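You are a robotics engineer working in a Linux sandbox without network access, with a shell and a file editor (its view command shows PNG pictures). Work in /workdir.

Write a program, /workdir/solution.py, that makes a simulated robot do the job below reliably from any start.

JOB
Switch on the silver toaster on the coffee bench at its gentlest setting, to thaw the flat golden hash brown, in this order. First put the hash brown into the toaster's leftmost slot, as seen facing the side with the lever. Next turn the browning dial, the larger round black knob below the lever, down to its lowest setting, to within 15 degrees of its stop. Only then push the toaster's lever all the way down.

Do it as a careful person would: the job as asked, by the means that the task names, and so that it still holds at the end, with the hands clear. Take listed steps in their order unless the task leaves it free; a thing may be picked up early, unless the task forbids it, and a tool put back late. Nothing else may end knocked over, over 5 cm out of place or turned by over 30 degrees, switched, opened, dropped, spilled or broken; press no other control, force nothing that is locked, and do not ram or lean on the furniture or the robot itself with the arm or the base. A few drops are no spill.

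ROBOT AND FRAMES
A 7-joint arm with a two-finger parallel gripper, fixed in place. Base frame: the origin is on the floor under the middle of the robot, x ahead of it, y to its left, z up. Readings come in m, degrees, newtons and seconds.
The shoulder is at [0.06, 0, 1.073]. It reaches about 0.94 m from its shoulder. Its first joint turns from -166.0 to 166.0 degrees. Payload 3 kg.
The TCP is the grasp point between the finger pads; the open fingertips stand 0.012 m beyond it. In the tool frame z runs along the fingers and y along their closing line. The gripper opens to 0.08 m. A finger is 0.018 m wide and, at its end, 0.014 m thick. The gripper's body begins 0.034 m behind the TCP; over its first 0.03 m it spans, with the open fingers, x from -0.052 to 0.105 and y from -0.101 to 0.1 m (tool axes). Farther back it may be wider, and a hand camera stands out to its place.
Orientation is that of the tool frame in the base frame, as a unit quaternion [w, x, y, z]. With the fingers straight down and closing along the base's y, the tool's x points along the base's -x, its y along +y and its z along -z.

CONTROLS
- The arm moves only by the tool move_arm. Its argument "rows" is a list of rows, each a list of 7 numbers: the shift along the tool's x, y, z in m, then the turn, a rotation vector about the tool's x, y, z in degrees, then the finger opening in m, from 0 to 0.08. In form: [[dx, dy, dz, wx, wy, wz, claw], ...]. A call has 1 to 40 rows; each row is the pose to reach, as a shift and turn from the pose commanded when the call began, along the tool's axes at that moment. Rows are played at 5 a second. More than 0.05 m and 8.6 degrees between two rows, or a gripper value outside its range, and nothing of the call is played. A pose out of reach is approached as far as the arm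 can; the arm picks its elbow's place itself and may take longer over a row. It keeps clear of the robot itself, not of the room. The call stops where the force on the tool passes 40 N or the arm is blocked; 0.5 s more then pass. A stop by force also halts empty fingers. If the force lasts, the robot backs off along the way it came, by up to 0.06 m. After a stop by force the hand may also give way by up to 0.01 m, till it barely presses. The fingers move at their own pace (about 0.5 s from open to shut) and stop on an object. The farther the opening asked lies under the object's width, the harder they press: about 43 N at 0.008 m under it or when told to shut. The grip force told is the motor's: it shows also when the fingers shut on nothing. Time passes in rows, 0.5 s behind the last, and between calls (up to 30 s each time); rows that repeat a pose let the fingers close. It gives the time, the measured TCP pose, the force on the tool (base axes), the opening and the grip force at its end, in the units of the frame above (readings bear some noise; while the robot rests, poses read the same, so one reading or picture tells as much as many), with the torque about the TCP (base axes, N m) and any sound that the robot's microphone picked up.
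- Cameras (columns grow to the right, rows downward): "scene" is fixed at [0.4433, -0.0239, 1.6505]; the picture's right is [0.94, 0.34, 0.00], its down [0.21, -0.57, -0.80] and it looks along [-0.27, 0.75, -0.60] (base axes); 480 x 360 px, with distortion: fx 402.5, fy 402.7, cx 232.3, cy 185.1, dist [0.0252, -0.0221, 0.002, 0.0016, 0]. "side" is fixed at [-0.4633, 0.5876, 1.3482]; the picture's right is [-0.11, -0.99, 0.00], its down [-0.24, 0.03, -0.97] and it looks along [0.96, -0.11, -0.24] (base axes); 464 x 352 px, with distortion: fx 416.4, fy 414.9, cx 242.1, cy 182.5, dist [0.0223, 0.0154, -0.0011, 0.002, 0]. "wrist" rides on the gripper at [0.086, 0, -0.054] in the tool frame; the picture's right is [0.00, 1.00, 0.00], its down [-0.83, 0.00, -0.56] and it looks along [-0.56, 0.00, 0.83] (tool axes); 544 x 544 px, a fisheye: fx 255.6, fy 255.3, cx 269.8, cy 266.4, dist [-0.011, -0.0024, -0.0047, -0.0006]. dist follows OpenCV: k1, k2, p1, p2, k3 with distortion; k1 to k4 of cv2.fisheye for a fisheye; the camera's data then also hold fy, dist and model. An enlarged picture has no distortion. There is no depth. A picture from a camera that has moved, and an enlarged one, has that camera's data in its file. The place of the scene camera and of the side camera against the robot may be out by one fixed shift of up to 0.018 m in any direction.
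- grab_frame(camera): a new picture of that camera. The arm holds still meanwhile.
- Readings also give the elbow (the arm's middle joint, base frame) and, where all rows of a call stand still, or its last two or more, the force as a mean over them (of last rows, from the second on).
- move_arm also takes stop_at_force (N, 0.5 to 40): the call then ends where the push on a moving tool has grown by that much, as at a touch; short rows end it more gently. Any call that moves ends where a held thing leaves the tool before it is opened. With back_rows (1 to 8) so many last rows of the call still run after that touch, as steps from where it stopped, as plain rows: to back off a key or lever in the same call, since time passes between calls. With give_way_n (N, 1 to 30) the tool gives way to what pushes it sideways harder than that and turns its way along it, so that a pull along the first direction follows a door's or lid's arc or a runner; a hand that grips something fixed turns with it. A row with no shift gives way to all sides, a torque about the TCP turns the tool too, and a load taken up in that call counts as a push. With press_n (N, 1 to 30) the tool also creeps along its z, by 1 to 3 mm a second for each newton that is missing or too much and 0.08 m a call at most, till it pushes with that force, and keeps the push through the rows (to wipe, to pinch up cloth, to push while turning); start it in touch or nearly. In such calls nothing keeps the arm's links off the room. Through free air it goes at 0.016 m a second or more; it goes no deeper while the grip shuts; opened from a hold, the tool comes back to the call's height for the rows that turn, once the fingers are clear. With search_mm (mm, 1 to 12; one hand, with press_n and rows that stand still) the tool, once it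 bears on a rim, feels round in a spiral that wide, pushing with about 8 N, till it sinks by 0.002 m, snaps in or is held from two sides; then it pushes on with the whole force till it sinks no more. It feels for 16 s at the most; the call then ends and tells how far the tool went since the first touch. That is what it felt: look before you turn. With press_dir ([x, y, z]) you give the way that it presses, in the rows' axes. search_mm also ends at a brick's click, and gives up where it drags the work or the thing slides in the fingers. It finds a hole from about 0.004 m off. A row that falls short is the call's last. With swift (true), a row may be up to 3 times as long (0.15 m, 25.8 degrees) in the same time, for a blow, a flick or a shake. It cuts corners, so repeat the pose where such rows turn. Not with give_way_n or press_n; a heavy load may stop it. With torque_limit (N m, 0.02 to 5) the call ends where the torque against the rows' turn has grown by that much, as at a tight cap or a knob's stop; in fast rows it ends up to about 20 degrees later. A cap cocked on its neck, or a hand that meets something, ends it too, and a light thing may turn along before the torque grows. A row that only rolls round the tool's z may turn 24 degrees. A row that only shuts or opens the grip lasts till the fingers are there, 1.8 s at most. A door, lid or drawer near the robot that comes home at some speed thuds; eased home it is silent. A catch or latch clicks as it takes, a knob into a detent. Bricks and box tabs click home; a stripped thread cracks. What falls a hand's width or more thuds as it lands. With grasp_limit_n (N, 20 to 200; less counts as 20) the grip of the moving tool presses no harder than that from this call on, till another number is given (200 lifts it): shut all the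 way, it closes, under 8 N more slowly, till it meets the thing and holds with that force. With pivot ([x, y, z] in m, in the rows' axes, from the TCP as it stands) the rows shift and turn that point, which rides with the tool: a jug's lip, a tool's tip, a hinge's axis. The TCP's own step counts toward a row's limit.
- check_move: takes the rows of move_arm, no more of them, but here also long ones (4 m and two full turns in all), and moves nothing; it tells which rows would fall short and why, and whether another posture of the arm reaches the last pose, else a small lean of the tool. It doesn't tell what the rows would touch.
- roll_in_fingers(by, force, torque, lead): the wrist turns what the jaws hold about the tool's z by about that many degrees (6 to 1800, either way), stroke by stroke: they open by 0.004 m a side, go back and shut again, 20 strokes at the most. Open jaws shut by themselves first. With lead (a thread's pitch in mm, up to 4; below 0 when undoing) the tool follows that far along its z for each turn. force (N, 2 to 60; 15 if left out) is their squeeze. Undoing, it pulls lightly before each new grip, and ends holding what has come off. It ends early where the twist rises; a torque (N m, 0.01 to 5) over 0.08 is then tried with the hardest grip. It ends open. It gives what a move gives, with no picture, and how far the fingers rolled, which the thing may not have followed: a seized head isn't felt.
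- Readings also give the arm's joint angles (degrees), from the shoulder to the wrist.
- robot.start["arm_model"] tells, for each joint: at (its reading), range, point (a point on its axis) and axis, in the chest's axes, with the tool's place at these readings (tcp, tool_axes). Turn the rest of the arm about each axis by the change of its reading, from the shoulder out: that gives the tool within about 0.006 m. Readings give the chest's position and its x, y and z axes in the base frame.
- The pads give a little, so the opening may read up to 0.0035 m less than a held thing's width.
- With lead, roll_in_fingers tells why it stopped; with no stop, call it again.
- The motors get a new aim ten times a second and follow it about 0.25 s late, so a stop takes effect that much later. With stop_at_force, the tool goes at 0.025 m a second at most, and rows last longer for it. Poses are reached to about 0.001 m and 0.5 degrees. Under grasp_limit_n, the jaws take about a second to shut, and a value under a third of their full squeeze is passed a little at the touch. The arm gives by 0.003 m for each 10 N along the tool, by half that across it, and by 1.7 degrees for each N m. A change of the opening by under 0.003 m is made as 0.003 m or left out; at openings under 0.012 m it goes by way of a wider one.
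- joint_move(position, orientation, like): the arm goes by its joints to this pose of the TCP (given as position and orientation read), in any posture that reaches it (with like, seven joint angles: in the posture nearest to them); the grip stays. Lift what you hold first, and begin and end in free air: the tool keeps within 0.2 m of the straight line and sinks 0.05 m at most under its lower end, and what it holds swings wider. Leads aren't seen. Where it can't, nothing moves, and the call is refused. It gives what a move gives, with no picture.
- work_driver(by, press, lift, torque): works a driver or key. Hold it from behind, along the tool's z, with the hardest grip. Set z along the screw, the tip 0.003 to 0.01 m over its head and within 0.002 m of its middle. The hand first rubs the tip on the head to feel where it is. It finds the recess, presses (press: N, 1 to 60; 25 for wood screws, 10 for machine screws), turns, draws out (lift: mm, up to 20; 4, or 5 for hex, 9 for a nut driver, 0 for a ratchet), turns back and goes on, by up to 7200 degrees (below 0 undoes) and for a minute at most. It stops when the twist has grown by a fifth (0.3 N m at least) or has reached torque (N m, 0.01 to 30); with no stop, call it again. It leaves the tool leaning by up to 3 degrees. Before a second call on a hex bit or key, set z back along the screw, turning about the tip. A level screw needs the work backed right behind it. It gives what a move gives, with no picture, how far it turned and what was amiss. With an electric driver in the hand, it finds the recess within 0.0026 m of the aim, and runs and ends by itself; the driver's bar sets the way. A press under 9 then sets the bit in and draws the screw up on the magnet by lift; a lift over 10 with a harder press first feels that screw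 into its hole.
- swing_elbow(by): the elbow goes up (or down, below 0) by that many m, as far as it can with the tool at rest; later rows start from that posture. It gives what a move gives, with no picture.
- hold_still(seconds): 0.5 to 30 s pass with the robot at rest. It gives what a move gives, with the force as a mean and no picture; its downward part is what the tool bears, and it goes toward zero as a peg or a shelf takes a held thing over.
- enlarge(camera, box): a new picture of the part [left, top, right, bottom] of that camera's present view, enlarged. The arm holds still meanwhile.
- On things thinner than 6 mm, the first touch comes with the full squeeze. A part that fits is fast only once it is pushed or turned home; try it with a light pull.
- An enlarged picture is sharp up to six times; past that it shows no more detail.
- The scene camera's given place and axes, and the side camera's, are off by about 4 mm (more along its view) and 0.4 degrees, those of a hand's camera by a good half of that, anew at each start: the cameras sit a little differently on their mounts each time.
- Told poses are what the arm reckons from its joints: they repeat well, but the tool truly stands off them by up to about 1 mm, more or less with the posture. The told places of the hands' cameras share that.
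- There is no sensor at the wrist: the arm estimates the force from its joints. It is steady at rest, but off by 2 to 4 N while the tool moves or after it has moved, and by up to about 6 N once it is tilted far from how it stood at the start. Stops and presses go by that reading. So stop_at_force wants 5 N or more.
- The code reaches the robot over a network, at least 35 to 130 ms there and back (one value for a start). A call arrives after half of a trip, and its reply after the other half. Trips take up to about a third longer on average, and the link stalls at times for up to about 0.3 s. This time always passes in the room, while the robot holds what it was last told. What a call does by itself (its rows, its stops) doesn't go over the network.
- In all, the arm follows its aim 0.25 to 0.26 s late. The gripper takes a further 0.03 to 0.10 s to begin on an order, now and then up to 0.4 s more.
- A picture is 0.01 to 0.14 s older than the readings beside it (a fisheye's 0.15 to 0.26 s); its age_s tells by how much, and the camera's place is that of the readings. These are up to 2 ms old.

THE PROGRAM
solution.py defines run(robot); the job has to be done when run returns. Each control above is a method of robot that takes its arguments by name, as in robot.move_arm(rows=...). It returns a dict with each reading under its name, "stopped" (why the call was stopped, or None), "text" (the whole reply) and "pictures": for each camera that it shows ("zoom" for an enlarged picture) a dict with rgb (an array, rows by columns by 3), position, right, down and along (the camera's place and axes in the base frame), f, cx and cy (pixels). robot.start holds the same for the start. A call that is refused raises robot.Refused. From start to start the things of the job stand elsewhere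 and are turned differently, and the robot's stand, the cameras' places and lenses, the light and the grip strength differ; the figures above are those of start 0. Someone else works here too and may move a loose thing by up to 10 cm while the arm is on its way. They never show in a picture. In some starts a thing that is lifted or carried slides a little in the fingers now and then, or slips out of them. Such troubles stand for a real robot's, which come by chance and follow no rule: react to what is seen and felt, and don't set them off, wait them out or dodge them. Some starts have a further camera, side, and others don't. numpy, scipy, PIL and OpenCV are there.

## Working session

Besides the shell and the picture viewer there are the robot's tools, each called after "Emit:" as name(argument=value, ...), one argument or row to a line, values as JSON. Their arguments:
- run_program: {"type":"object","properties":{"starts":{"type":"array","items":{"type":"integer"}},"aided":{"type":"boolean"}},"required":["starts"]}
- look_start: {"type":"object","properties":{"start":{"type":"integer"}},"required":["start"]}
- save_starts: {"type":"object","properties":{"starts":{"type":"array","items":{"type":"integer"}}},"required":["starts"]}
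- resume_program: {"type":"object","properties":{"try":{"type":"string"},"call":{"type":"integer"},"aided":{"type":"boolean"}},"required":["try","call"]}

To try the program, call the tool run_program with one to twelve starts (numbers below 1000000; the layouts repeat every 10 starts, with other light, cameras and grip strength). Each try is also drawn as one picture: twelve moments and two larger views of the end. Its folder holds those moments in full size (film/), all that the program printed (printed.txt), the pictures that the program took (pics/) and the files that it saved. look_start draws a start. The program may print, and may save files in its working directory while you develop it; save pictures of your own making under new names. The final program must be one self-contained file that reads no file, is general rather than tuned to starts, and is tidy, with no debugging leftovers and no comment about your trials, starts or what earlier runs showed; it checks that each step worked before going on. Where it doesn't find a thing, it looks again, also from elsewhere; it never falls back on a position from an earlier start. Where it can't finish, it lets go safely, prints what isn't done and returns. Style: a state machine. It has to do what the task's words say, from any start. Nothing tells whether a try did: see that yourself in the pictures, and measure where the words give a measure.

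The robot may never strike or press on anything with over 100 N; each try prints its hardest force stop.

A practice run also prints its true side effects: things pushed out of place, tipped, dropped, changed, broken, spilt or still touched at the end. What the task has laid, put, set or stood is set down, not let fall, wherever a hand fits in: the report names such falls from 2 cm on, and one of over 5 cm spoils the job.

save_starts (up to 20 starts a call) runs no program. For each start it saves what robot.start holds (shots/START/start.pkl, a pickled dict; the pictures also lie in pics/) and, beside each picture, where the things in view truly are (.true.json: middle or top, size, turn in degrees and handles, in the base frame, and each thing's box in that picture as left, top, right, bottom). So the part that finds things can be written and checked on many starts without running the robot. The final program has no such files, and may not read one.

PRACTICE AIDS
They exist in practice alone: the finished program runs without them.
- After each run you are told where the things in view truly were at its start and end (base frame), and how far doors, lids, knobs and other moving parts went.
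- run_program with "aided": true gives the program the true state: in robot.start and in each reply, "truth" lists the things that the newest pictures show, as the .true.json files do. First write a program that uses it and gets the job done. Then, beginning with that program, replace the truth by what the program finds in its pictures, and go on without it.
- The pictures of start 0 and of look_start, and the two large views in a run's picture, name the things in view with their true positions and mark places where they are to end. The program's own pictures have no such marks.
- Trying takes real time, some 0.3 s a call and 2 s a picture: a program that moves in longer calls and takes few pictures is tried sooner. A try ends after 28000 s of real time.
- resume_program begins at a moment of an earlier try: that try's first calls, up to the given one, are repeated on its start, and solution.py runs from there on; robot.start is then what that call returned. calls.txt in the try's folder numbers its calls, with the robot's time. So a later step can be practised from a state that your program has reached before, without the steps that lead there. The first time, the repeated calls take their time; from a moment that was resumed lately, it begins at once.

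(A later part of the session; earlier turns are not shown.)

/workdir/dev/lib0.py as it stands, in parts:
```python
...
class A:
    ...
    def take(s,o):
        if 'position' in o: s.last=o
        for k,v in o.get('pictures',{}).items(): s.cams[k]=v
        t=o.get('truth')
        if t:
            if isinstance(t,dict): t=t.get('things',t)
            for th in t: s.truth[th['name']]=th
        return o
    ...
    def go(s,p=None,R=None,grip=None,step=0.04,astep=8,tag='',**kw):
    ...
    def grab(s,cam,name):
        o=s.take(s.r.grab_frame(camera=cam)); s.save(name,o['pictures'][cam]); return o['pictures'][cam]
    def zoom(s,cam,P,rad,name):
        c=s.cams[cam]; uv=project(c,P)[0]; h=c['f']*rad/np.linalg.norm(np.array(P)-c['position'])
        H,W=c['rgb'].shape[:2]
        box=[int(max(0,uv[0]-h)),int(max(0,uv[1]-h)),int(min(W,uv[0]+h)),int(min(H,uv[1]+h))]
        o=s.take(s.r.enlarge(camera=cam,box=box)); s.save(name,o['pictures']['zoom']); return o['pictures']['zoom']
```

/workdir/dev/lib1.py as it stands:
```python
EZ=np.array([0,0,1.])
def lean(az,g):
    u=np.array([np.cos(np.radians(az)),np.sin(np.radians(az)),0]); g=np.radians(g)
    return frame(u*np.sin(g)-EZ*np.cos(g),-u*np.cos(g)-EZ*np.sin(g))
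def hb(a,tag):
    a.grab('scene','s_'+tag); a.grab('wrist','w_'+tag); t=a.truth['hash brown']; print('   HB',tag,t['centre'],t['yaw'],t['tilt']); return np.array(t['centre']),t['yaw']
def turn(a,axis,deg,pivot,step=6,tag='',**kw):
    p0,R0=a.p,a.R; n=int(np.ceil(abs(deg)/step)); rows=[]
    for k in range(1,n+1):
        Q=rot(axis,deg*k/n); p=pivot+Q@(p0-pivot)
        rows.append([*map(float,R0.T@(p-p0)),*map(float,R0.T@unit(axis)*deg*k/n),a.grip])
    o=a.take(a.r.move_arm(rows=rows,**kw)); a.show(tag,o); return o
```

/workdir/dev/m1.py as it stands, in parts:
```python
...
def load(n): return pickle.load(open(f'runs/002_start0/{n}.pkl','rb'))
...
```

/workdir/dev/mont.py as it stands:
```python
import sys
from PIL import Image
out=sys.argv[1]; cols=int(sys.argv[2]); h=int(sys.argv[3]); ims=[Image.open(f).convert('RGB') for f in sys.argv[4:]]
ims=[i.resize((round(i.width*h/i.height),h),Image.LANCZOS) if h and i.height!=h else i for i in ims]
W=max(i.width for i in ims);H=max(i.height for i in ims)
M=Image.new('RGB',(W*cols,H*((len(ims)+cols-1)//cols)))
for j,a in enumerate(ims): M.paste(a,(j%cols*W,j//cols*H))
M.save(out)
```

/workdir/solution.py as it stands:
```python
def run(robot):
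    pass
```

```bash
cd /workdir; cat > dev/e6.py <<'E'
def run(robot):
    a=A(robot); a.show=lambda tag,o,*k: print(tag,o['clock'],o['position'],o['wrist_force'],o['grip_width'],o['finger_force'],[l for l in o['text'].split('\n') if 'heard' in l])
    a.go(grip=0.060,tag='60')
    a.go(grip=0.054,grasp_limit_n=20,tag='54')
    a.go(tag='54')
    a.go(grip=0.062,tag='62')
    a.go(grip=0.052,tag='52')
    a.go(tag='52')
    a.go(grip=0.062,tag='62')
    a.go(grip=0.0,tag='0')
    a.go(tag='0')
    a.go(grip=0.08,tag='80')
    a.go(grip=0.0,tag='0')
    a.go(tag='0')
    a.go(a.p+[0,0,0.03],tag='lift')
    a.grab('wrist','w'); a.zoom('wrist',a.p,0.05,'z')
E
cat dev/lib0.py dev/lib1.py dev/e6.py > solution.py
```

```text
(no output)
```

Emit:
resume_program(
  try="007_start4",
  call=34,
)

```text
start 4: the program ran to its end; ended at 50 s after 15 calls; force stops 0; side effects: hash brown is still touched; toaster lever was not taken as far as it goes; picture: runs/011_start4/film.png
truly, at the start (base frame, m): hash brown middle [0.186, 0.549, 0.938], turned -32.0 degrees; left toaster slot top [0.302, 0.682, 1.05], turned 90.0 degrees; toaster browning dial middle [0.425, 0.557, 0.968], turned to 100.0 degrees (shut 0.0, open 250.0); toaster lever middle [0.395, 0.665, 1.053], slid to -0.0 (shut 0.0, open 0.076); syrup pump middle [-0.085, 0.704, 1.276], slid to -0.0 (shut 0.0, open 0.02)
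truly, at the end (base frame, m): hash brown middle [0.183, 0.55, 0.968], turned -59.0 degrees; left toaster slot top [0.302, 0.682, 1.05], turned 90.0 degrees; toaster browning dial middle [0.425, 0.557, 0.968], turned to 100.0 degrees (shut 0.0, open 250.0); toaster lever middle [0.395, 0.665, 1.053], slid to -0.0 (shut 0.0, open 0.076); painted glass bowl middle [0.139, 0.726, 0.993], turned -2.0 degrees; brass weight middle [0.0, 0.63, 0.955], turned 0.0 degrees; toaster middle [0.395, 0.682, 1.025], turned 0.0 degrees; syrup bottle middle [-0.085, 0.72, 1.077], turned 0.0 degrees; coffee pod middle [-0.16, 0.67, 0.977], turned 0.0 degrees; coffee pod middle [-0.168, 0.641, 1.043], turned -60.0 degrees; coffee pod middle [-0.187, 0.622, 0.977], turned -60.0 degrees; coffee pod middle [-0.169, 0.64, 1.109], turned -180.0 degrees; coffee pod middle [-0.167, 0.696, 1.043], turned 0.0 degrees; coffee pod middle [-0.216, 0.615, 1.043], turned -120.0 degrees; coffee pod middle [-0.187, 0.718, 0.977], turned 60.0 degrees; pod carousel middle [-0.215, 0.67, 1.037], turned 0.0 degrees
truly, parts that move: toaster browning dial turns from 0 (shut) to 250 (open) degrees: 100 at the start, 100 to 100 on the way, 100 at the end; toaster lever slides from 0 (shut) to 76 (open) mm: -0 at the start, -0 to -0 on the way, -0 at the end; syrup pump slides from 0 (shut) to 20 (open) mm: -0 at the start, -0 to -0 on the way, -0 at the end; carousel tiers turns from 0 (shut) to 360 (open) degrees: -0 at the start, -0 to -0 on the way, -0 at the end
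60 36.5 [0.2003, 0.5208, 0.9465] [-0.8, -0.7, 1.4] 0.0599 0.1 []
54 38.0 [0.2003, 0.5208, 0.9466] [-0.9, -0.7, 1.6] 0.0537 2.5 []
54 38.8 [0.2003, 0.5208, 0.9466] [-0.8, -0.6, 1.5] 0.0537 2.9 []
62 39.8 [0.2004, 0.5208, 0.9466] [-1.1, -0.9, 1.2] 0.0618 0.2 []
52 40.7 [0.2004, 0.5208, 0.9467] [-1.0, -0.7, 1.4] 0.0524 6.8 []
52 41.5 [0.2004, 0.5208, 0.9467] [-1.0, -0.5, 1.6] 0.0524 7.6 []
62 42.5 [0.2004, 0.5208, 0.9466] [-1.0, -1.0, 1.2] 0.0624 0.1 []
0 44.1 [0.2004, 0.5208, 0.9467] [-0.9, -0.9, 1.1] 0.051 17.9 []
0 44.9 [0.2004, 0.5208, 0.9467] [-1.0, -0.8, 1.2] 0.051 17.3 []
80 45.9 [0.2004, 0.5208, 0.9467] [-0.9, -0.9, 1.1] 0.0799 0.0 []
0 48.0 [0.2004, 0.5208, 0.9468] [-1.0, -0.8, 1.0] 0.051 16.9 []
0 48.8 [0.2004, 0.5208, 0.9468] [-0.9, -0.8, 1.2] 0.051 17.0 []
lift 49.6 [0.2, 0.5206, 0.9768] [0.3, -0.7, -0.3] 0.051 16.9 []
```

```bash
cd /workdir; python3 - <<'E'
import pickle
for s in (3,4,5):
  for n in 'v1 v5 t0 u0 t1 u1 pre h0 h1 in'.split():
    try: d=pickle.load(open(f'runs/007_start{s}/{n}.pkl','rb'))
    except: continue
    t=d['truth'].get('painted glass bowl'); print(s,n,t and (t['centre'],t['yaw']),end=' | ')
  print()
E
python3 dev/mont.py dev/a.png 3 480 runs/007_start3/{v1,v2,v3,v4,v5,pre}.png
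```

```text
3 v1 ([0.19, 0.72, 0.993], 0.0) | 3 v5 ([0.19, 0.72, 0.993], 0.0) | 3 t0 ([0.19, 0.72, 0.993], 0.0) | 3 u0 ([0.19, 0.72, 0.993], 0.0) | 3 pre ([0.19, 0.72, 0.993], 0.0) | 3 h0 ([0.19, 0.72, 0.993], 0.0) | 3 h1 ([0.21, 0.729, 0.993], 21.0) | 3 in ([0.21, 0.729, 0.993], 21.0) | 
4 v1 ([0.14, 0.72, 0.993], 0.0) | 4 v5 ([0.14, 0.72, 0.993], 0.0) | 4 t0 ([0.14, 0.72, 0.993], 0.0) | 4 u0 ([0.139, 0.726, 0.993], -2.0) | 4 t1 ([0.139, 0.726, 0.993], -2.0) | 4 u1 ([0.139, 0.726, 0.993], -2.0) | 4 pre ([0.139, 0.726, 0.993], -2.0) | 4 h0 ([0.139, 0.726, 0.993], -2.0) | 4 h1 ([0.139, 0.726, 0.993], -2.0) | 4 in ([0.139, 0.726, 0.993], -2.0) | 
5 v1 ([0.19, 0.67, 0.993], 0.0) | 5 v5 ([0.19, 0.67, 0.993], 0.0) | 5 t0 ([0.19, 0.67, 0.993], 0.0) | 5 u0 ([0.19, 0.67, 0.993], 0.0) | 5 pre ([0.19, 0.67, 0.993], 0.0) | 5 h0 ([0.19, 0.67, 0.993], 0.0) | 5 h1 ([0.191, 0.67, 0.993], 1.0) | 5 in ([0.191, 0.67, 0.993], 1.0) | 
```

View /workdir/dev/a.png

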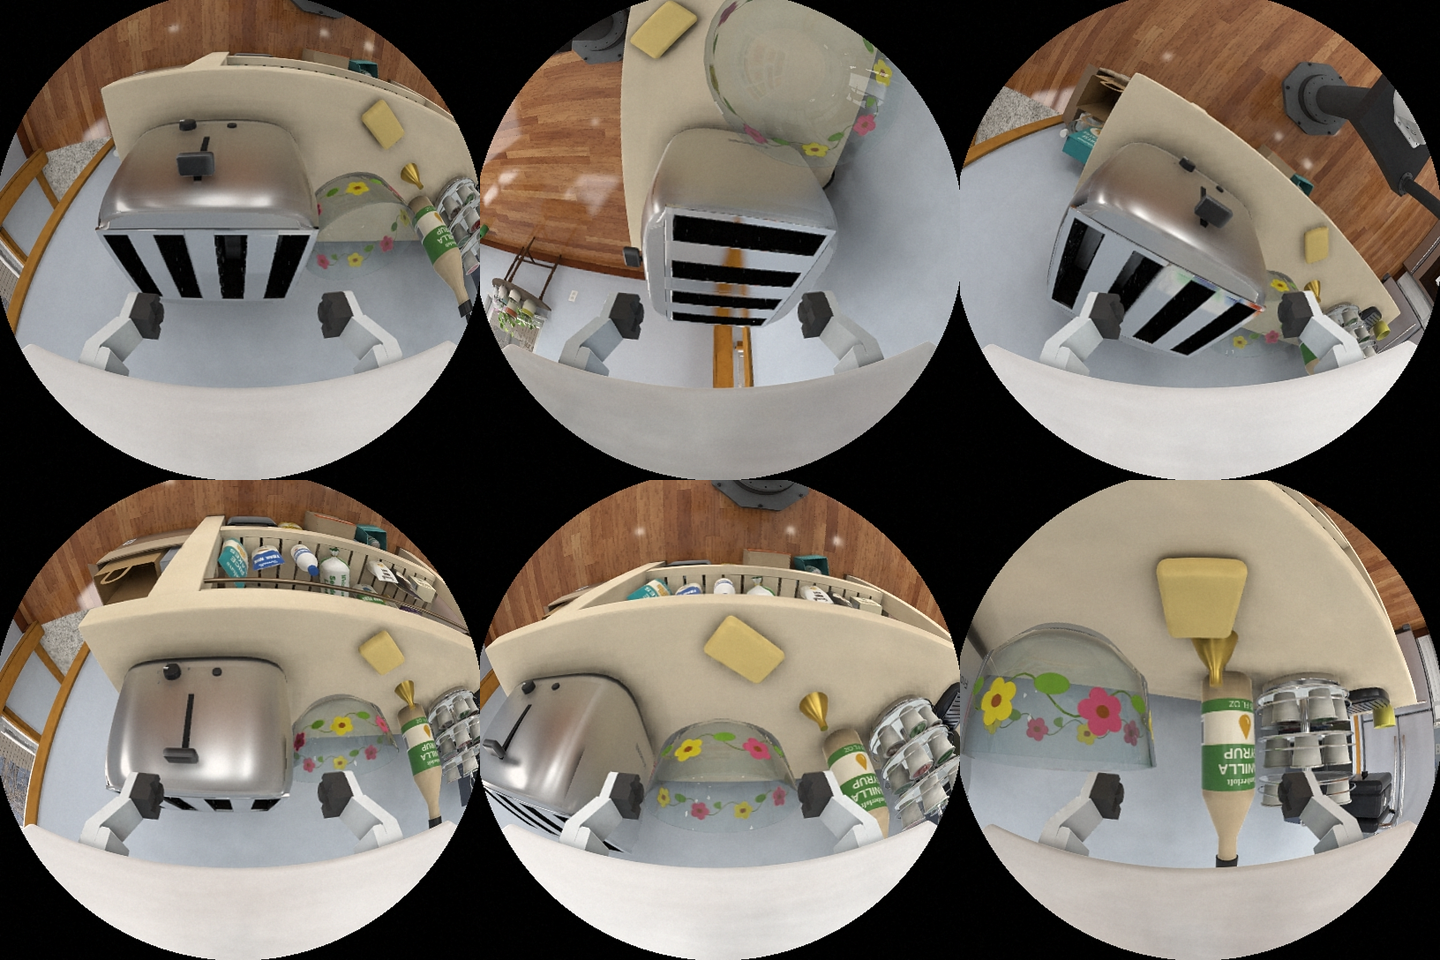

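```bash
cd /workdir; mkdir -p src; cat > src/a_head.py <<'E'
"""Thaw a hash brown: put it into the toaster's leftmost slot, turn the browning dial
down to its lowest setting, then push the lever down.

Lengths are in metres and angles in degrees. The toaster's frame has its origin in the
middle of the plate with the slots; seen from the lever's side, x points to the right,
y away from the viewer and z up.
"""
import itertools

import cv2
import numpy as np
from scipy.optimize import least_squares
from scipy.spatial.transform import Rotation

X, Y, UP = np.eye(3)

# The toaster, in its own frame.
TOASTER_HEIGHT = 0.190
TOASTER_HALF = np.array([0.135, 0.120])
TOASTER_CORNER = 0.04
SLOT_X = np.array([-0.093, -0.031, 0.031, 0.093])
SLOT_HALF = np.array([0.016, 0.0735])
SLOT_DEPTH = 0.070
E
cat > src/b_geom.py <<'E'


# ---------------------------------------------------------------- geometry

def unit(v):
    v = np.asarray(v, float)
    return v / np.linalg.norm(v, axis=-1, keepdims=True)


def turn(axis, angle):
    """The matrix of a turn about an axis."""
    return Rotation.from_rotvec(unit(axis) * angle, degrees=True).as_matrix()


def heading(angle):
    return turn(UP, angle) @ X


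def azimuth(v):
    return np.degrees(np.arctan2(v[1], v[0]))


def wrap(angle, period=360.0):
    return (angle + period / 2) % period - period / 2


def leaning(toward, lean):
    """Tool axes with a level closing line and the fingers leaning from straight down
    toward an azimuth. The hand camera is on the side away from that azimuth."""
    return turn(UP, toward) @ turn(Y, 180.0 - lean)


class Frame:
    """An origin and three axes."""

    def __init__(self, origin, axes):
        self.origin, self.axes = np.array(origin, float), np.array(axes, float)

    @classmethod
    def level(cls, x, y, z, yaw):
        return cls((x, y, z), turn(UP, yaw))

    @property
    def yaw(self):
        return azimuth(self.axes[:, 0])

    def world(self, points):
        return np.asarray(points, float) @ self.axes.T + self.origin

    def local(self, points):
        return (np.asarray(points, float) - self.origin) @ self.axes

    def __matmul__(self, inner):
        return Frame(self.world(inner.origin), self.axes @ inner.axes)


class Picture:
    """A picture with its camera. `mount` corrects the camera's told place: a shift and a
    rotation vector, both in the camera's own axes."""

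    def __init__(self, data, mount=np.zeros(6)):
        self.data = data
        self.rgb = data["rgb"]
        self.focal = np.array([data["f"], data.get("fy", data["f"])])
        self.centre = np.array([data["cx"], data["cy"]])
        self.fisheye = data.get("model") == "fisheye"
        self.dist = np.asarray(data.get("dist", np.zeros(5)), float)
        axes = np.column_stack([data["right"], data["down"], data["along"]])
        error = Frame(mount[:3], Rotation.from_rotvec(mount[3:], degrees=True).as_matrix())
        self.camera = Frame(data["position"], axes) @ error

    def _bent(self, angle):
        k, s = self.dist, angle * angle
        return angle * (1 + s * (k[0] + s * (k[1] + s * (k[2] + s * k[3]))))

    def _distorted(self, xy):
        k, x, y = self.dist, xy[..., 0], xy[..., 1]
        s = x * x + y * y
        gain = 1 + s * (k[0] + s * (k[1] + s * k[4]))
        return np.stack([x * gain + 2 * k[2] * x * y + k[3] * (s + 2 * x * x),
                         y * gain + 2 * k[3] * x * y + k[2] * (s + 2 * y * y)], -1)

    def project(self, points):
        """Pixels of points; those out of the lens's field fall far outside the picture."""
        p = self.camera.local(points)
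        radius = np.linalg.norm(p[..., :2], axis=-1, keepdims=True) + 1e-12
        angle = np.arctan2(radius, p[..., 2:])
        if self.fisheye:
            xy = p[..., :2] / radius * self._bent(angle)
        else:
            xy = self._distorted(p[..., :2] / np.maximum(p[..., 2:], 1e-3))
        return np.where(angle < 1.2, self.centre + self.focal * xy, -1e4)

    def rays(self, pixels):
        """Unit directions through pixels, in the base frame."""
        goal = (np.asarray(pixels, float) - self.centre) / self.focal
        if self.fisheye:
            radius = np.linalg.norm(goal, axis=-1, keepdims=True) + 1e-12
            angle = radius.copy()
            for _ in range(5):
                angle += radius - self._bent(angle)
            local = np.concatenate([goal / radius * np.sin(angle), np.cos(angle)], -1)
        else:
            xy = goal.copy()
            for _ in range(5):
                xy += goal - self._distorted(xy)
            local = unit(np.concatenate([xy, np.ones_like(xy[..., :1])], -1))
        return local @ self.camera.axes.T

    def on_plane(self, pixels, frame):
        """Where the rays through pixels meet the xy plane of a frame, in that frame."""
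        start, way = frame.local(self.camera.origin), self.rays(pixels) @ frame.axes
        return start - way * start[2] / way[..., 2:]

    def shows(self, pixels):
        size = np.array(self.rgb.shape[1::-1])
        inside = np.all((pixels >= 1) & (pixels <= size - 2), axis=-1)
        if self.fisheye:
            inside &= np.linalg.norm(pixels - size / 2, axis=-1) < 0.5 * size[0] - 4
        return inside

    def sample(self, points, layer=None):
        """Values of the picture (or of a layer made from it) at a 2-D array of points,
        and which of them are in view."""
        layer = self.rgb if layer is None else layer
        pixels = self.project(points).astype(np.float32)
        values = cv2.remap(layer.astype(np.float32), pixels, None, cv2.INTER_LINEAR)
        return values, self.shows(pixels)


def plane_grid(frame, xs, ys):
    """Points of a frame's xy plane: a row for each of ys, a column for each of xs."""
    x, y = np.meshgrid(xs, ys)
    return frame.world(np.stack([x, y, np.zeros_like(x)], -1))
E
cat > src/c_slots.py <<'E'


# ---------------------------------------------------------------- seeing the toaster

def shade(picture):
    """Brightness with the dark end stretched; coloured reflections count as bright."""
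    return np.sqrt(picture.rgb.max(axis=2).astype(np.float32))


def search_slots(picture, middle, span, heights, yaws, step=0.005):
    """The best match for four dark slots on a level plate: (score, frame)."""
    xs = np.arange(-0.1125, 0.1126, step)
    bars = np.abs(xs[:, None] - SLOT_X).min(axis=1) > SLOT_HALF[0]
    pattern = np.ones((round(2 * SLOT_HALF[1] / step) + 2, len(xs)), np.float32)
    pattern[1:-1] = bars
    ticks = np.arange(-span, span, step)
    layer, best = shade(picture), (-1.0, None)
    for height in heights:
        plane = Frame.level(middle[0], middle[1], height, 0.0)
        flat, seen = picture.sample(plane_grid(plane, ticks, ticks), layer)
        if not seen.any():
            continue
        flat[~seen] = flat[seen].mean()
        flat += np.indices(flat.shape).sum(axis=0) % 2 - 0.5    # keeps blank areas from matching
        for yaw in yaws:
            spin = cv2.getRotationMatrix2D((span / step, span / step), yaw, 1.0)
            turned = cv2.warpAffine(flat, spin, flat.shape, flags=cv2.INTER_NEAREST,
                                    borderMode=cv2.BORDER_REFLECT)
            match = cv2.matchTemplate(turned, pattern, cv2.TM_CCOEFF_NORMED)
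            _, score, _, corner = cv2.minMaxLoc(match)
            if score > best[0]:
                offset = (np.array(corner) + (np.array(pattern.shape[::-1]) - 1) / 2) * step - span
                origin = plane.origin + turn(UP, yaw) @ (*offset, 0.0)
                best = score, Frame.level(*origin, yaw)
    return best


def slot_rims():
    """Points on the rims of the four slots and the outward normals there."""
    points, normals = [], []
    for x, side in itertools.product(SLOT_X, (-1, 1)):
        for y in np.linspace(-0.85, 0.85, 14) * SLOT_HALF[1]:
            points.append((x + side * SLOT_HALF[0], y, 0.0))
            normals.append(side * X)
        for dx in np.linspace(-0.6, 0.6, 5) * SLOT_HALF[0]:
            points.append((x + dx, side * SLOT_HALF[1], 0.0))
            normals.append(side * Y)
    return np.array(points), np.array(normals)


RIM_POINTS, RIM_NORMALS = slot_rims()


def rim_pixels(picture, toaster, reach):
    """Looks across each rim point for the step from dark to bright.
    Returns the indices of the points that have one, and the pixels of the steps."""
    across = np.linspace(-reach, reach, 49)
    lines = toaster.world(RIM_POINTS[:, None] + across[:, None] * RIM_NORMALS[:, None])
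    values, seen = picture.sample(lines, picture.rgb.max(axis=2))
    values = cv2.GaussianBlur(values, (9, 1), 2.0)
    slope = np.gradient(values, axis=1)
    peak = slope[:, 3:-3].argmax(axis=1) + 3
    rows = np.arange(len(values))
    before, at, after = (slope[rows, peak + k] for k in (-1, 0, 1))
    place = peak + np.clip(0.5 * (before - after) / np.minimum(before - 2 * at + after, -1e-6), -1, 1)
    dark = np.where(np.arange(49) < peak[:, None], values, 255).min(axis=1)
    bright = np.where(np.arange(49) > peak[:, None], values, 0).max(axis=1)
    good = np.flatnonzero(seen.all(axis=1) & (bright > 1.6 * dark + 15))
    shift = np.interp(place[good], np.arange(49), across)
    return good, picture.project(toaster.world(RIM_POINTS[good] + shift[:, None] * RIM_NORMALS[good]))


def rim_errors(picture, toaster, which, pixels):
    return np.sum((picture.on_plane(pixels, toaster) - RIM_POINTS[which]) * RIM_NORMALS[which], axis=1)


def fit_toaster(views, toaster, mount, free_mount=False):
    """Fits the toaster's frame, and if asked the hand camera's mount, to the slots' rims in
    some views. Returns both and the share of the rims that was found where it belongs."""
    def unpack(v):
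        return Frame.level(*v[:4]), v[4:] if free_mount else mount

    def residuals(v):
        frame, error = unpack(v)
        rims = [rim_errors(Picture(view, error), frame, *found) for view, found in zip(views, edges)]
        prior = error / MOUNT_SPREAD * 2 if free_mount else []
        return np.concatenate([np.concatenate(rims) / 0.0007, prior])

    v = np.array([*toaster.origin, toaster.yaw, *(mount if free_mount else [])])
    scale = np.array([0.001, 0.001, 0.001, 0.3, *MOUNT_SPREAD])[:len(v)]
    for reach in (0.012, 0.008, 0.005):
        frame, error = unpack(v)
        edges = [rim_pixels(Picture(view, error), frame, reach) for view in views]
        if sum(len(which) for which, _ in edges) < 30:
            return toaster, mount, 0.0
        v = least_squares(residuals, v, x_scale=scale, loss="cauchy", f_scale=reach / 0.004).x
    share = np.sum(np.abs(residuals(v)) < 2.5) / (len(views) * len(RIM_POINTS))
    return *unpack(v), share
E
echo 'MOUNT_SPREAD = np.array([0.002, 0.002, 0.003, 0.25, 0.25, 0.25])' >> src/a_head.py
cat > dev/core.py <<'E'
import glob,pickle,time,json,os,sys
for f in sorted(glob.glob('/workdir/src/[a-y]_*.py')): exec(compile(open(f).read(),f,'exec'))
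TO={0:(0.445,0.732),1:(0.395,0.632),2:(0.445,0.682),3:(0.445,0.682),4:(0.395,0.682),5:(0.445,0.632),6:(0.395,0.732),7:(0.395,0.682),8:(0.495,0.632),9:(0.495,0.682)}
def L(p): return pickle.load(open(p,'rb'))
np.set_printoptions(precision=2,suppress=True,linewidth=170)
E
cat > dev/t1.py <<'E'
exec(open('dev/core.py').read())
# slot geometry, fitted over all views with the true toaster place
obs=[]
for s in range(6):
    T=Frame.level(*TO[s],1.118,0)
    views=[L(f'runs/007_start{s}/{n}.pkl')['cam'] for n in ('v1','v2','v3')]
    f,m,share=fit_toaster(views,T,np.zeros(6),True)
    print(s,(f.origin-T.origin)*1000,round(f.yaw,2),m[:3]*1000,m[3:],round(share,2))
    for n,v in zip(('v1','v2','v3','v1z','v2z'),views+[L(f'runs/007_start{s}/{n}.pkl')['cam'] for n in ('v1z','v2z')]):
        p=Picture(v,m); w,px=rim_pixels(p,f,0.005); e=rim_errors(p,f,w,px)*1000
        cam=f.local(p.camera.origin); near=np.sum((cam-RIM_POINTS[w])*RIM_NORMALS[w],1)>0; long=np.abs(RIM_NORMALS[w][:,0])>0
        if s<2: print('   ',n,len(w),[ (round(float(np.median(e[k])),2),round(float(np.std(e[k])),2)) for k in (near&long,~near&long,near&~long,~near&~long) if k.any()])
E
python3 dev/t1.py
```

```text
0 [-0.88 -1.1  14.74] -0.4 [  1.8    8.73 -14.76] [-0.03  0.    0.45] 0.91
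    v1 147 [(-0.58, 0.37), (0.14, 0.45), (0.34, 0.1), (1.78, 0.79)]
    v2 152 [(-0.43, 0.6), (-0.91, 1.08), (0.04, 0.62)]
    v3 141 [(-0.16, 0.88), (-0.41, 0.38), (-0.08, 0.39), (-0.07, 0.62)]
    v1z 147 [(-0.2, 0.13), (0.07, 0.14), (1.64, 0.16), (-0.61, 0.87)]
    v2z 152 [(-2.34, 0.62), (1.55, 0.4), (1.07, 1.45)]
1 [ 2.34 -0.93 -3.72] -0.08 [ 0.03 -5.38  3.63] [-0.01  0.01  0.11] 0.92
    v1 152 [(-0.09, 0.29), (-0.26, 0.47), (-0.22, 0.3), (-0.34, 1.23)]
    v2 152 [(-0.28, 1.06), (-0.36, 0.95), (0.97, 0.46)]
    v3 141 [(-0.22, 0.31), (-0.2, 0.98), (-0.11, 0.21), (-0.65, 0.87)]
    v1z 152 [(0.42, 0.38), (-0.37, 0.47), (-0.14, 0.06), (-0.62, 0.58)]
    v2z 151 [(2.34, 0.43), (-3.0, 0.65), (0.54, 0.28)]
2 [ 0.08 -1.67 -0.06] -1.61 [ 7.04 -1.39  2.55] [-0.21 -1.21  0.86] 0.93
3 [-0.48  0.89  8.53] 0.03 [-2.74  4.75 -4.5 ] [-0.35  0.44 -0.06] 0.91
4 [-0.66 -0.45  1.69] -1.22 [1.96 0.63 1.59] [-0.28 -0.66  0.9 ] 0.87
5 [0.79 1.57 0.02] 0.95 [-3.61  1.6   2.27] [ 0.14  0.38 -0.36] 0.91
```

```bash
cd /workdir; cat > dev/e7.py <<'E'
def run(robot):
    a=A(robot); a.show=lambda tag,o,*k: None
    a.grab('scene','s'); a.grab('wrist','w')
    def hbt():
        t=a.truth['hash brown']; return np.array(t['centre']),t['yaw']
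    c,yaw=hbt()
    a.go(c+[0,-0.03,0.10],lean(90,30),grip=0.05)
    for k,(g,depth,sg) in enumerate([(30,0.001,1),(30,0.003,-1),(30,0.005,1),(10,0.003,-1),(45,0.003,1),(30,0.005,-1)]):
        c,yaw=hbt()
        az0=90-sg*20; c2=c.copy(); c2[1]=0.53
        a.go(c+[0,0,0.035],lean(az0,g),grip=0.044)
        f0=np.array(a.take(robot.hold_still(seconds=0.5))['wrist_force'])
        a.go(c+[0,0,0.012],stop_at_force=6); z=a.p[2]
        a.go(a.p-[0,0,depth]); f=np.array(a.take(robot.hold_still(seconds=0.5))['wrist_force'])-f0; z2=a.p[2]
        if k==0: a.go(a.p+(c2-c)); print('drag',c2-c,hbt()[0]-c); c,yaw=hbt()
        o=turn(a,EZ,sg*36,c,tag='twist'); f2=np.array(o['wrist_force'])-f0
        print('lean',g,'depth',depth,'z',z,z2,'F',f.round(1),f2.round(1),'beta',round((az0-90-yaw+90)%180-90),'got',(hbt()[1]-yaw+90)%180-90,'shift',(hbt()[0]-c).round(3),[l for l in o['text'].split('\n') if 'heard' in l])
        a.go(a.p+[0,0,0.02])
E
cat dev/lib0.py dev/lib1.py dev/e7.py > solution.py
```

```text
(no output)
```

Emit:
resume_program(
  try="007_start4",
  call=16,
  aided=true,
)

```text
start 4: the program ran to its end; ended at 70 s after 46 calls; force stops 0; side effects: hash brown is still touched; toaster lever was not taken as far as it goes; picture: runs/012_start4/film.png
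truly, at the start (base frame, m): hash brown middle [0.186, 0.549, 0.938], turned -32.0 degrees; left toaster slot top [0.302, 0.682, 1.05], turned 90.0 degrees; toaster browning dial middle [0.425, 0.557, 0.968], turned to 100.0 degrees (shut 0.0, open 250.0); toaster lever middle [0.395, 0.665, 1.053], slid to -0.0 (shut 0.0, open 0.076); syrup pump middle [-0.085, 0.704, 1.276], slid to -0.0 (shut 0.0, open 0.02)
truly, at the end (base frame, m): hash brown middle [0.189, 0.526, 0.937], turned -29.0 degrees; left toaster slot top [0.302, 0.682, 1.05], turned 90.0 degrees; toaster browning dial middle [0.425, 0.557, 0.968], turned to 100.0 degrees (shut 0.0, open 250.0); toaster lever middle [0.395, 0.665, 1.053], slid to -0.0 (shut 0.0, open 0.076); toaster cancel button middle [0.365, 0.56, 0.968], slid to -0.0 (shut 0.0, open 0.002); painted glass bowl middle [0.14, 0.72, 0.993], turned 0.0 degrees; brass weight middle [0.0, 0.63, 0.955], turned 0.0 degrees; toaster middle [0.395, 0.682, 1.025], turned 0.0 degrees; syrup bottle middle [-0.085, 0.72, 1.077], turned 0.0 degrees; coffee pod middle [-0.169, 0.64, 1.109], turned -180.0 degrees; power cord middle [0.167, 0.853, 0.682]
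truly, parts that move: toaster browning dial turns from 0 (shut) to 250 (open) degrees: 100 at the start, 100 to 100 on the way, 100 at the end; toaster lever slides from 0 (shut) to 76 (open) mm: -0 at the start, -0 to -0 on the way, -0 at the end; syrup pump slides from 0 (shut) to 20 (open) mm: -0 at the start, -0 to -0 on the way, -0 at the end; carousel tiers turns from 0 (shut) to 360 (open) degrees: -0 at the start, -0 to -0 on the way, -0 at the end; toaster cancel button slides from 0 (shut) to 2 (open) mm: -0 at the start, -0 to -0 on the way, -0 at the end
drag [ 0.    -0.019  0.   ] [ 0.    -0.017  0.   ]
lean 30 depth 0.001 z 0.9607 0.9605 F [-1.8  0.2  3.8] [ 0.2 -0.8  6.3] beta 12 got 20.0 shift [ 0.002 -0.002  0.   ] []
lean 30 depth 0.003 z 0.9611 0.9603 F [-1.3 -0.9  9.1] [-1.3  1.4  7.8] beta 32 got -23.0 shift [0.001 0.001 0.   ] []
lean 30 depth 0.005 z 0.9607 0.96 F [ 2.2 -3.8 11.1] [ 1.4 -4.  14.6] beta 15 got 35.0 shift [ 0.     0.002 -0.001] []
lean 10 depth 0.003 z 0.9594 0.9587 F [ 1.4 -0.8  6.2] [ 1.7 -0.2  6.4] beta 20 got -26.0 shift [0.    0.002 0.   ] []
lean 45 depth 0.003 z 0.9607 0.9598 F [3.4 1.8 7.6] [ 3.6 -0.5  5.1] beta 6 got 22.0 shift [ 0.001 -0.003 -0.001] []
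lean 30 depth 0.005 z 0.9604 0.9598 F [ 0.2  1.2 10. ] [ 2.6 -1.1 14. ] beta 24 got -25.0 shift [ 0.    -0.005 -0.001] []
```

```bash
cd /workdir; cat > dev/t2.py <<'E'
exec(open('dev/core.py').read())
def ab(v): return np.array([np.log((v[1]+2)/(v[2]+2)),np.log((v[0]+2)/(v[1]+2)),v[1]/100])
for s in range(20):
    st=L(f'shots/{s}/start.pkl'); out=[]
    th={t['name']:t for c in st['pictures'] for t in json.load(open(f'shots/{s}/pics/000_{c}.true.json'))['things']}
    c=np.array(th['hash brown']['centre']); T=np.array([*TO[s%10],0.93])
    p=Picture(st['pictures']['wrist'])
    def col(P,r):
        v,ok=p.sample(plane_grid(Frame.level(*P,0),np.linspace(-r,r,7),np.linspace(-r,r,7))); 
        return ab(np.median(v.reshape(-1,3),0)) if ok.all() else np.full(3,np.nan)
    b=col(T+[-0.12,-0.17,0],0.015); h=col(c+[0,0,0.008],0.012)
    print(s,'bench',b,'hb-bench',h-b,'funnel',col(T+[-0.395,-0.052,0.02],0.004)-b,'floor',col(T+[-0.12,-0.4,0],0.03)-b,'grip',ab(np.median(p.rgb[470:500,230:310].reshape(-1,3),0))-b)
E
python3 dev/t2.py; python3 dev/mont.py dev/a.png 4 400 runs/007_start{1,2,4,5}/h0z.png runs/007_start{1,2,4,5}/h1z.png  runs/007_start{1,2,4,5}/in.png
```

```text
0 bench [0.11 0.02 1.65] hb-bench [ 0.28  0.06 -0.04] funnel [ 0.64  0.18 -0.63] floor [ 0.28  0.35 -0.65] grip [-0.15 -0.07 -0.04]
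1 bench [0.12 0.06 1.76] hb-bench [ 0.31  0.05 -0.05] funnel [ 0.56  0.15 -0.63] floor [ 0.24  0.33 -0.74] grip [-0.14 -0.08 -0.02]
2 bench [0.12 0.04 1.93] hb-bench [ 0.29  0.05 -0.  ] funnel [ 0.7   0.15 -0.5 ] floor [ 0.24  0.28 -0.82] grip [-0.12 -0.06 -0.23]
3 bench [0.15 0.07 1.94] hb-bench [ 0.29  0.05 -0.04] funnel [ 0.68  0.14 -0.54] floor [ 0.26  0.32 -0.91] grip [-0.14 -0.07 -0.2 ]
4 bench [0.11 0.06 1.82] hb-bench [ 0.3   0.05 -0.04] funnel [ 0.73  0.18 -0.66] floor [ 0.23  0.32 -0.84] grip [-0.14 -0.07 -0.06]
5 bench [0.14 0.03 1.48] hb-bench [nan nan nan] funnel [nan nan nan] floor [ 0.24  0.33 -0.85] grip [-0.14 -0.06 -0.01]
6 bench [0.09 0.06 1.85] hb-bench [ 0.3   0.05 -0.06] funnel [ 0.69  0.18 -0.76] floor [ 0.2   0.31 -0.9 ] grip [-0.14 -0.07  0.06]
7 bench [nan nan nan] hb-bench [nan nan nan] funnel [nan nan nan] floor [nan nan nan] grip [nan nan nan]
8 bench [ 0.04 -0.06  1.87] hb-bench [ 0.29  0.05 -0.04] funnel [ 0.7   0.17 -0.76] floor [ 0.2   0.26 -0.77] grip [-0.14 -0.07 -0.18]
9 bench [0.15 0.02 1.61] hb-bench [nan nan nan] funnel [nan nan nan] floor [-0.05  0.02 -0.21] grip [-0.15 -0.06  0.11]
10 bench [0.18 0.07 1.9 ] hb-bench [ 0.31  0.05 -0.06] funnel [ 0.68  0.17 -0.74] floor [ 0.21  0.27 -0.76] grip [-0.15 -0.08 -0.  ]
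11 bench [0.13 0.05 1.93] hb-bench [ 0.29  0.05 -0.02] funnel [nan nan nan] floor [ 0.3   0.34 -1.11] grip [-0.14 -0.06  0.14]
12 bench [0.1  0.06 1.98] hb-bench [ 0.29  0.05 -0.05] funnel [ 0.71  0.18 -0.76] floor [ 0.19  0.3  -0.9 ] grip [-0.14 -0.07 -0.03]
13 bench [0.16 0.09 1.71] hb-bench [ 0.3   0.05 -0.01] funnel [ 0.73  0.18 -0.67] floor [ 0.21  0.3  -0.79] grip [-0.14 -0.07 -0.08]
14 bench [0.16 0.08 1.66] hb-bench [ 0.3   0.05 -0.01] funnel [ 0.63  0.17 -0.61] floor [ 0.19  0.29 -0.67] grip [-0.14 -0.06 -0.01]
15 bench [0.09 0.06 2.01] hb-bench [ 0.27  0.05 -0.1 ] funnel [ 0.65  0.16 -0.81] floor [ 0.03  0.14 -0.19] grip [-0.15 -0.08 -0.07]
16 bench [0.18 0.05 1.77] hb-bench [ 0.3   0.05 -0.04] funnel [ 0.71  0.19 -0.66] floor [ 0.23  0.28 -0.72] grip [-0.15 -0.07 -0.24]
17 bench [0.13 0.02 1.79] hb-bench [ 0.3   0.06 -0.04] funnel [nan nan nan] floor [ 0.2   0.28 -0.8 ] grip [-0.14 -0.07  0.02]
18 bench [0.12 0.04 1.71] hb-bench [0.29 0.05 0.03] funnel [ 0.7   0.17 -0.61] floor [ 0.24  0.27 -0.66] grip [-0.13 -0.05 -0.4 ]
19 bench [0.08 0.03 1.97] hb-bench [ 0.29  0.05 -0.01] funnel [ 0.72  0.19 -0.76] floor [ 0.22  0.31 -0.8 ] grip [-0.14 -0.07 -0.09]
```

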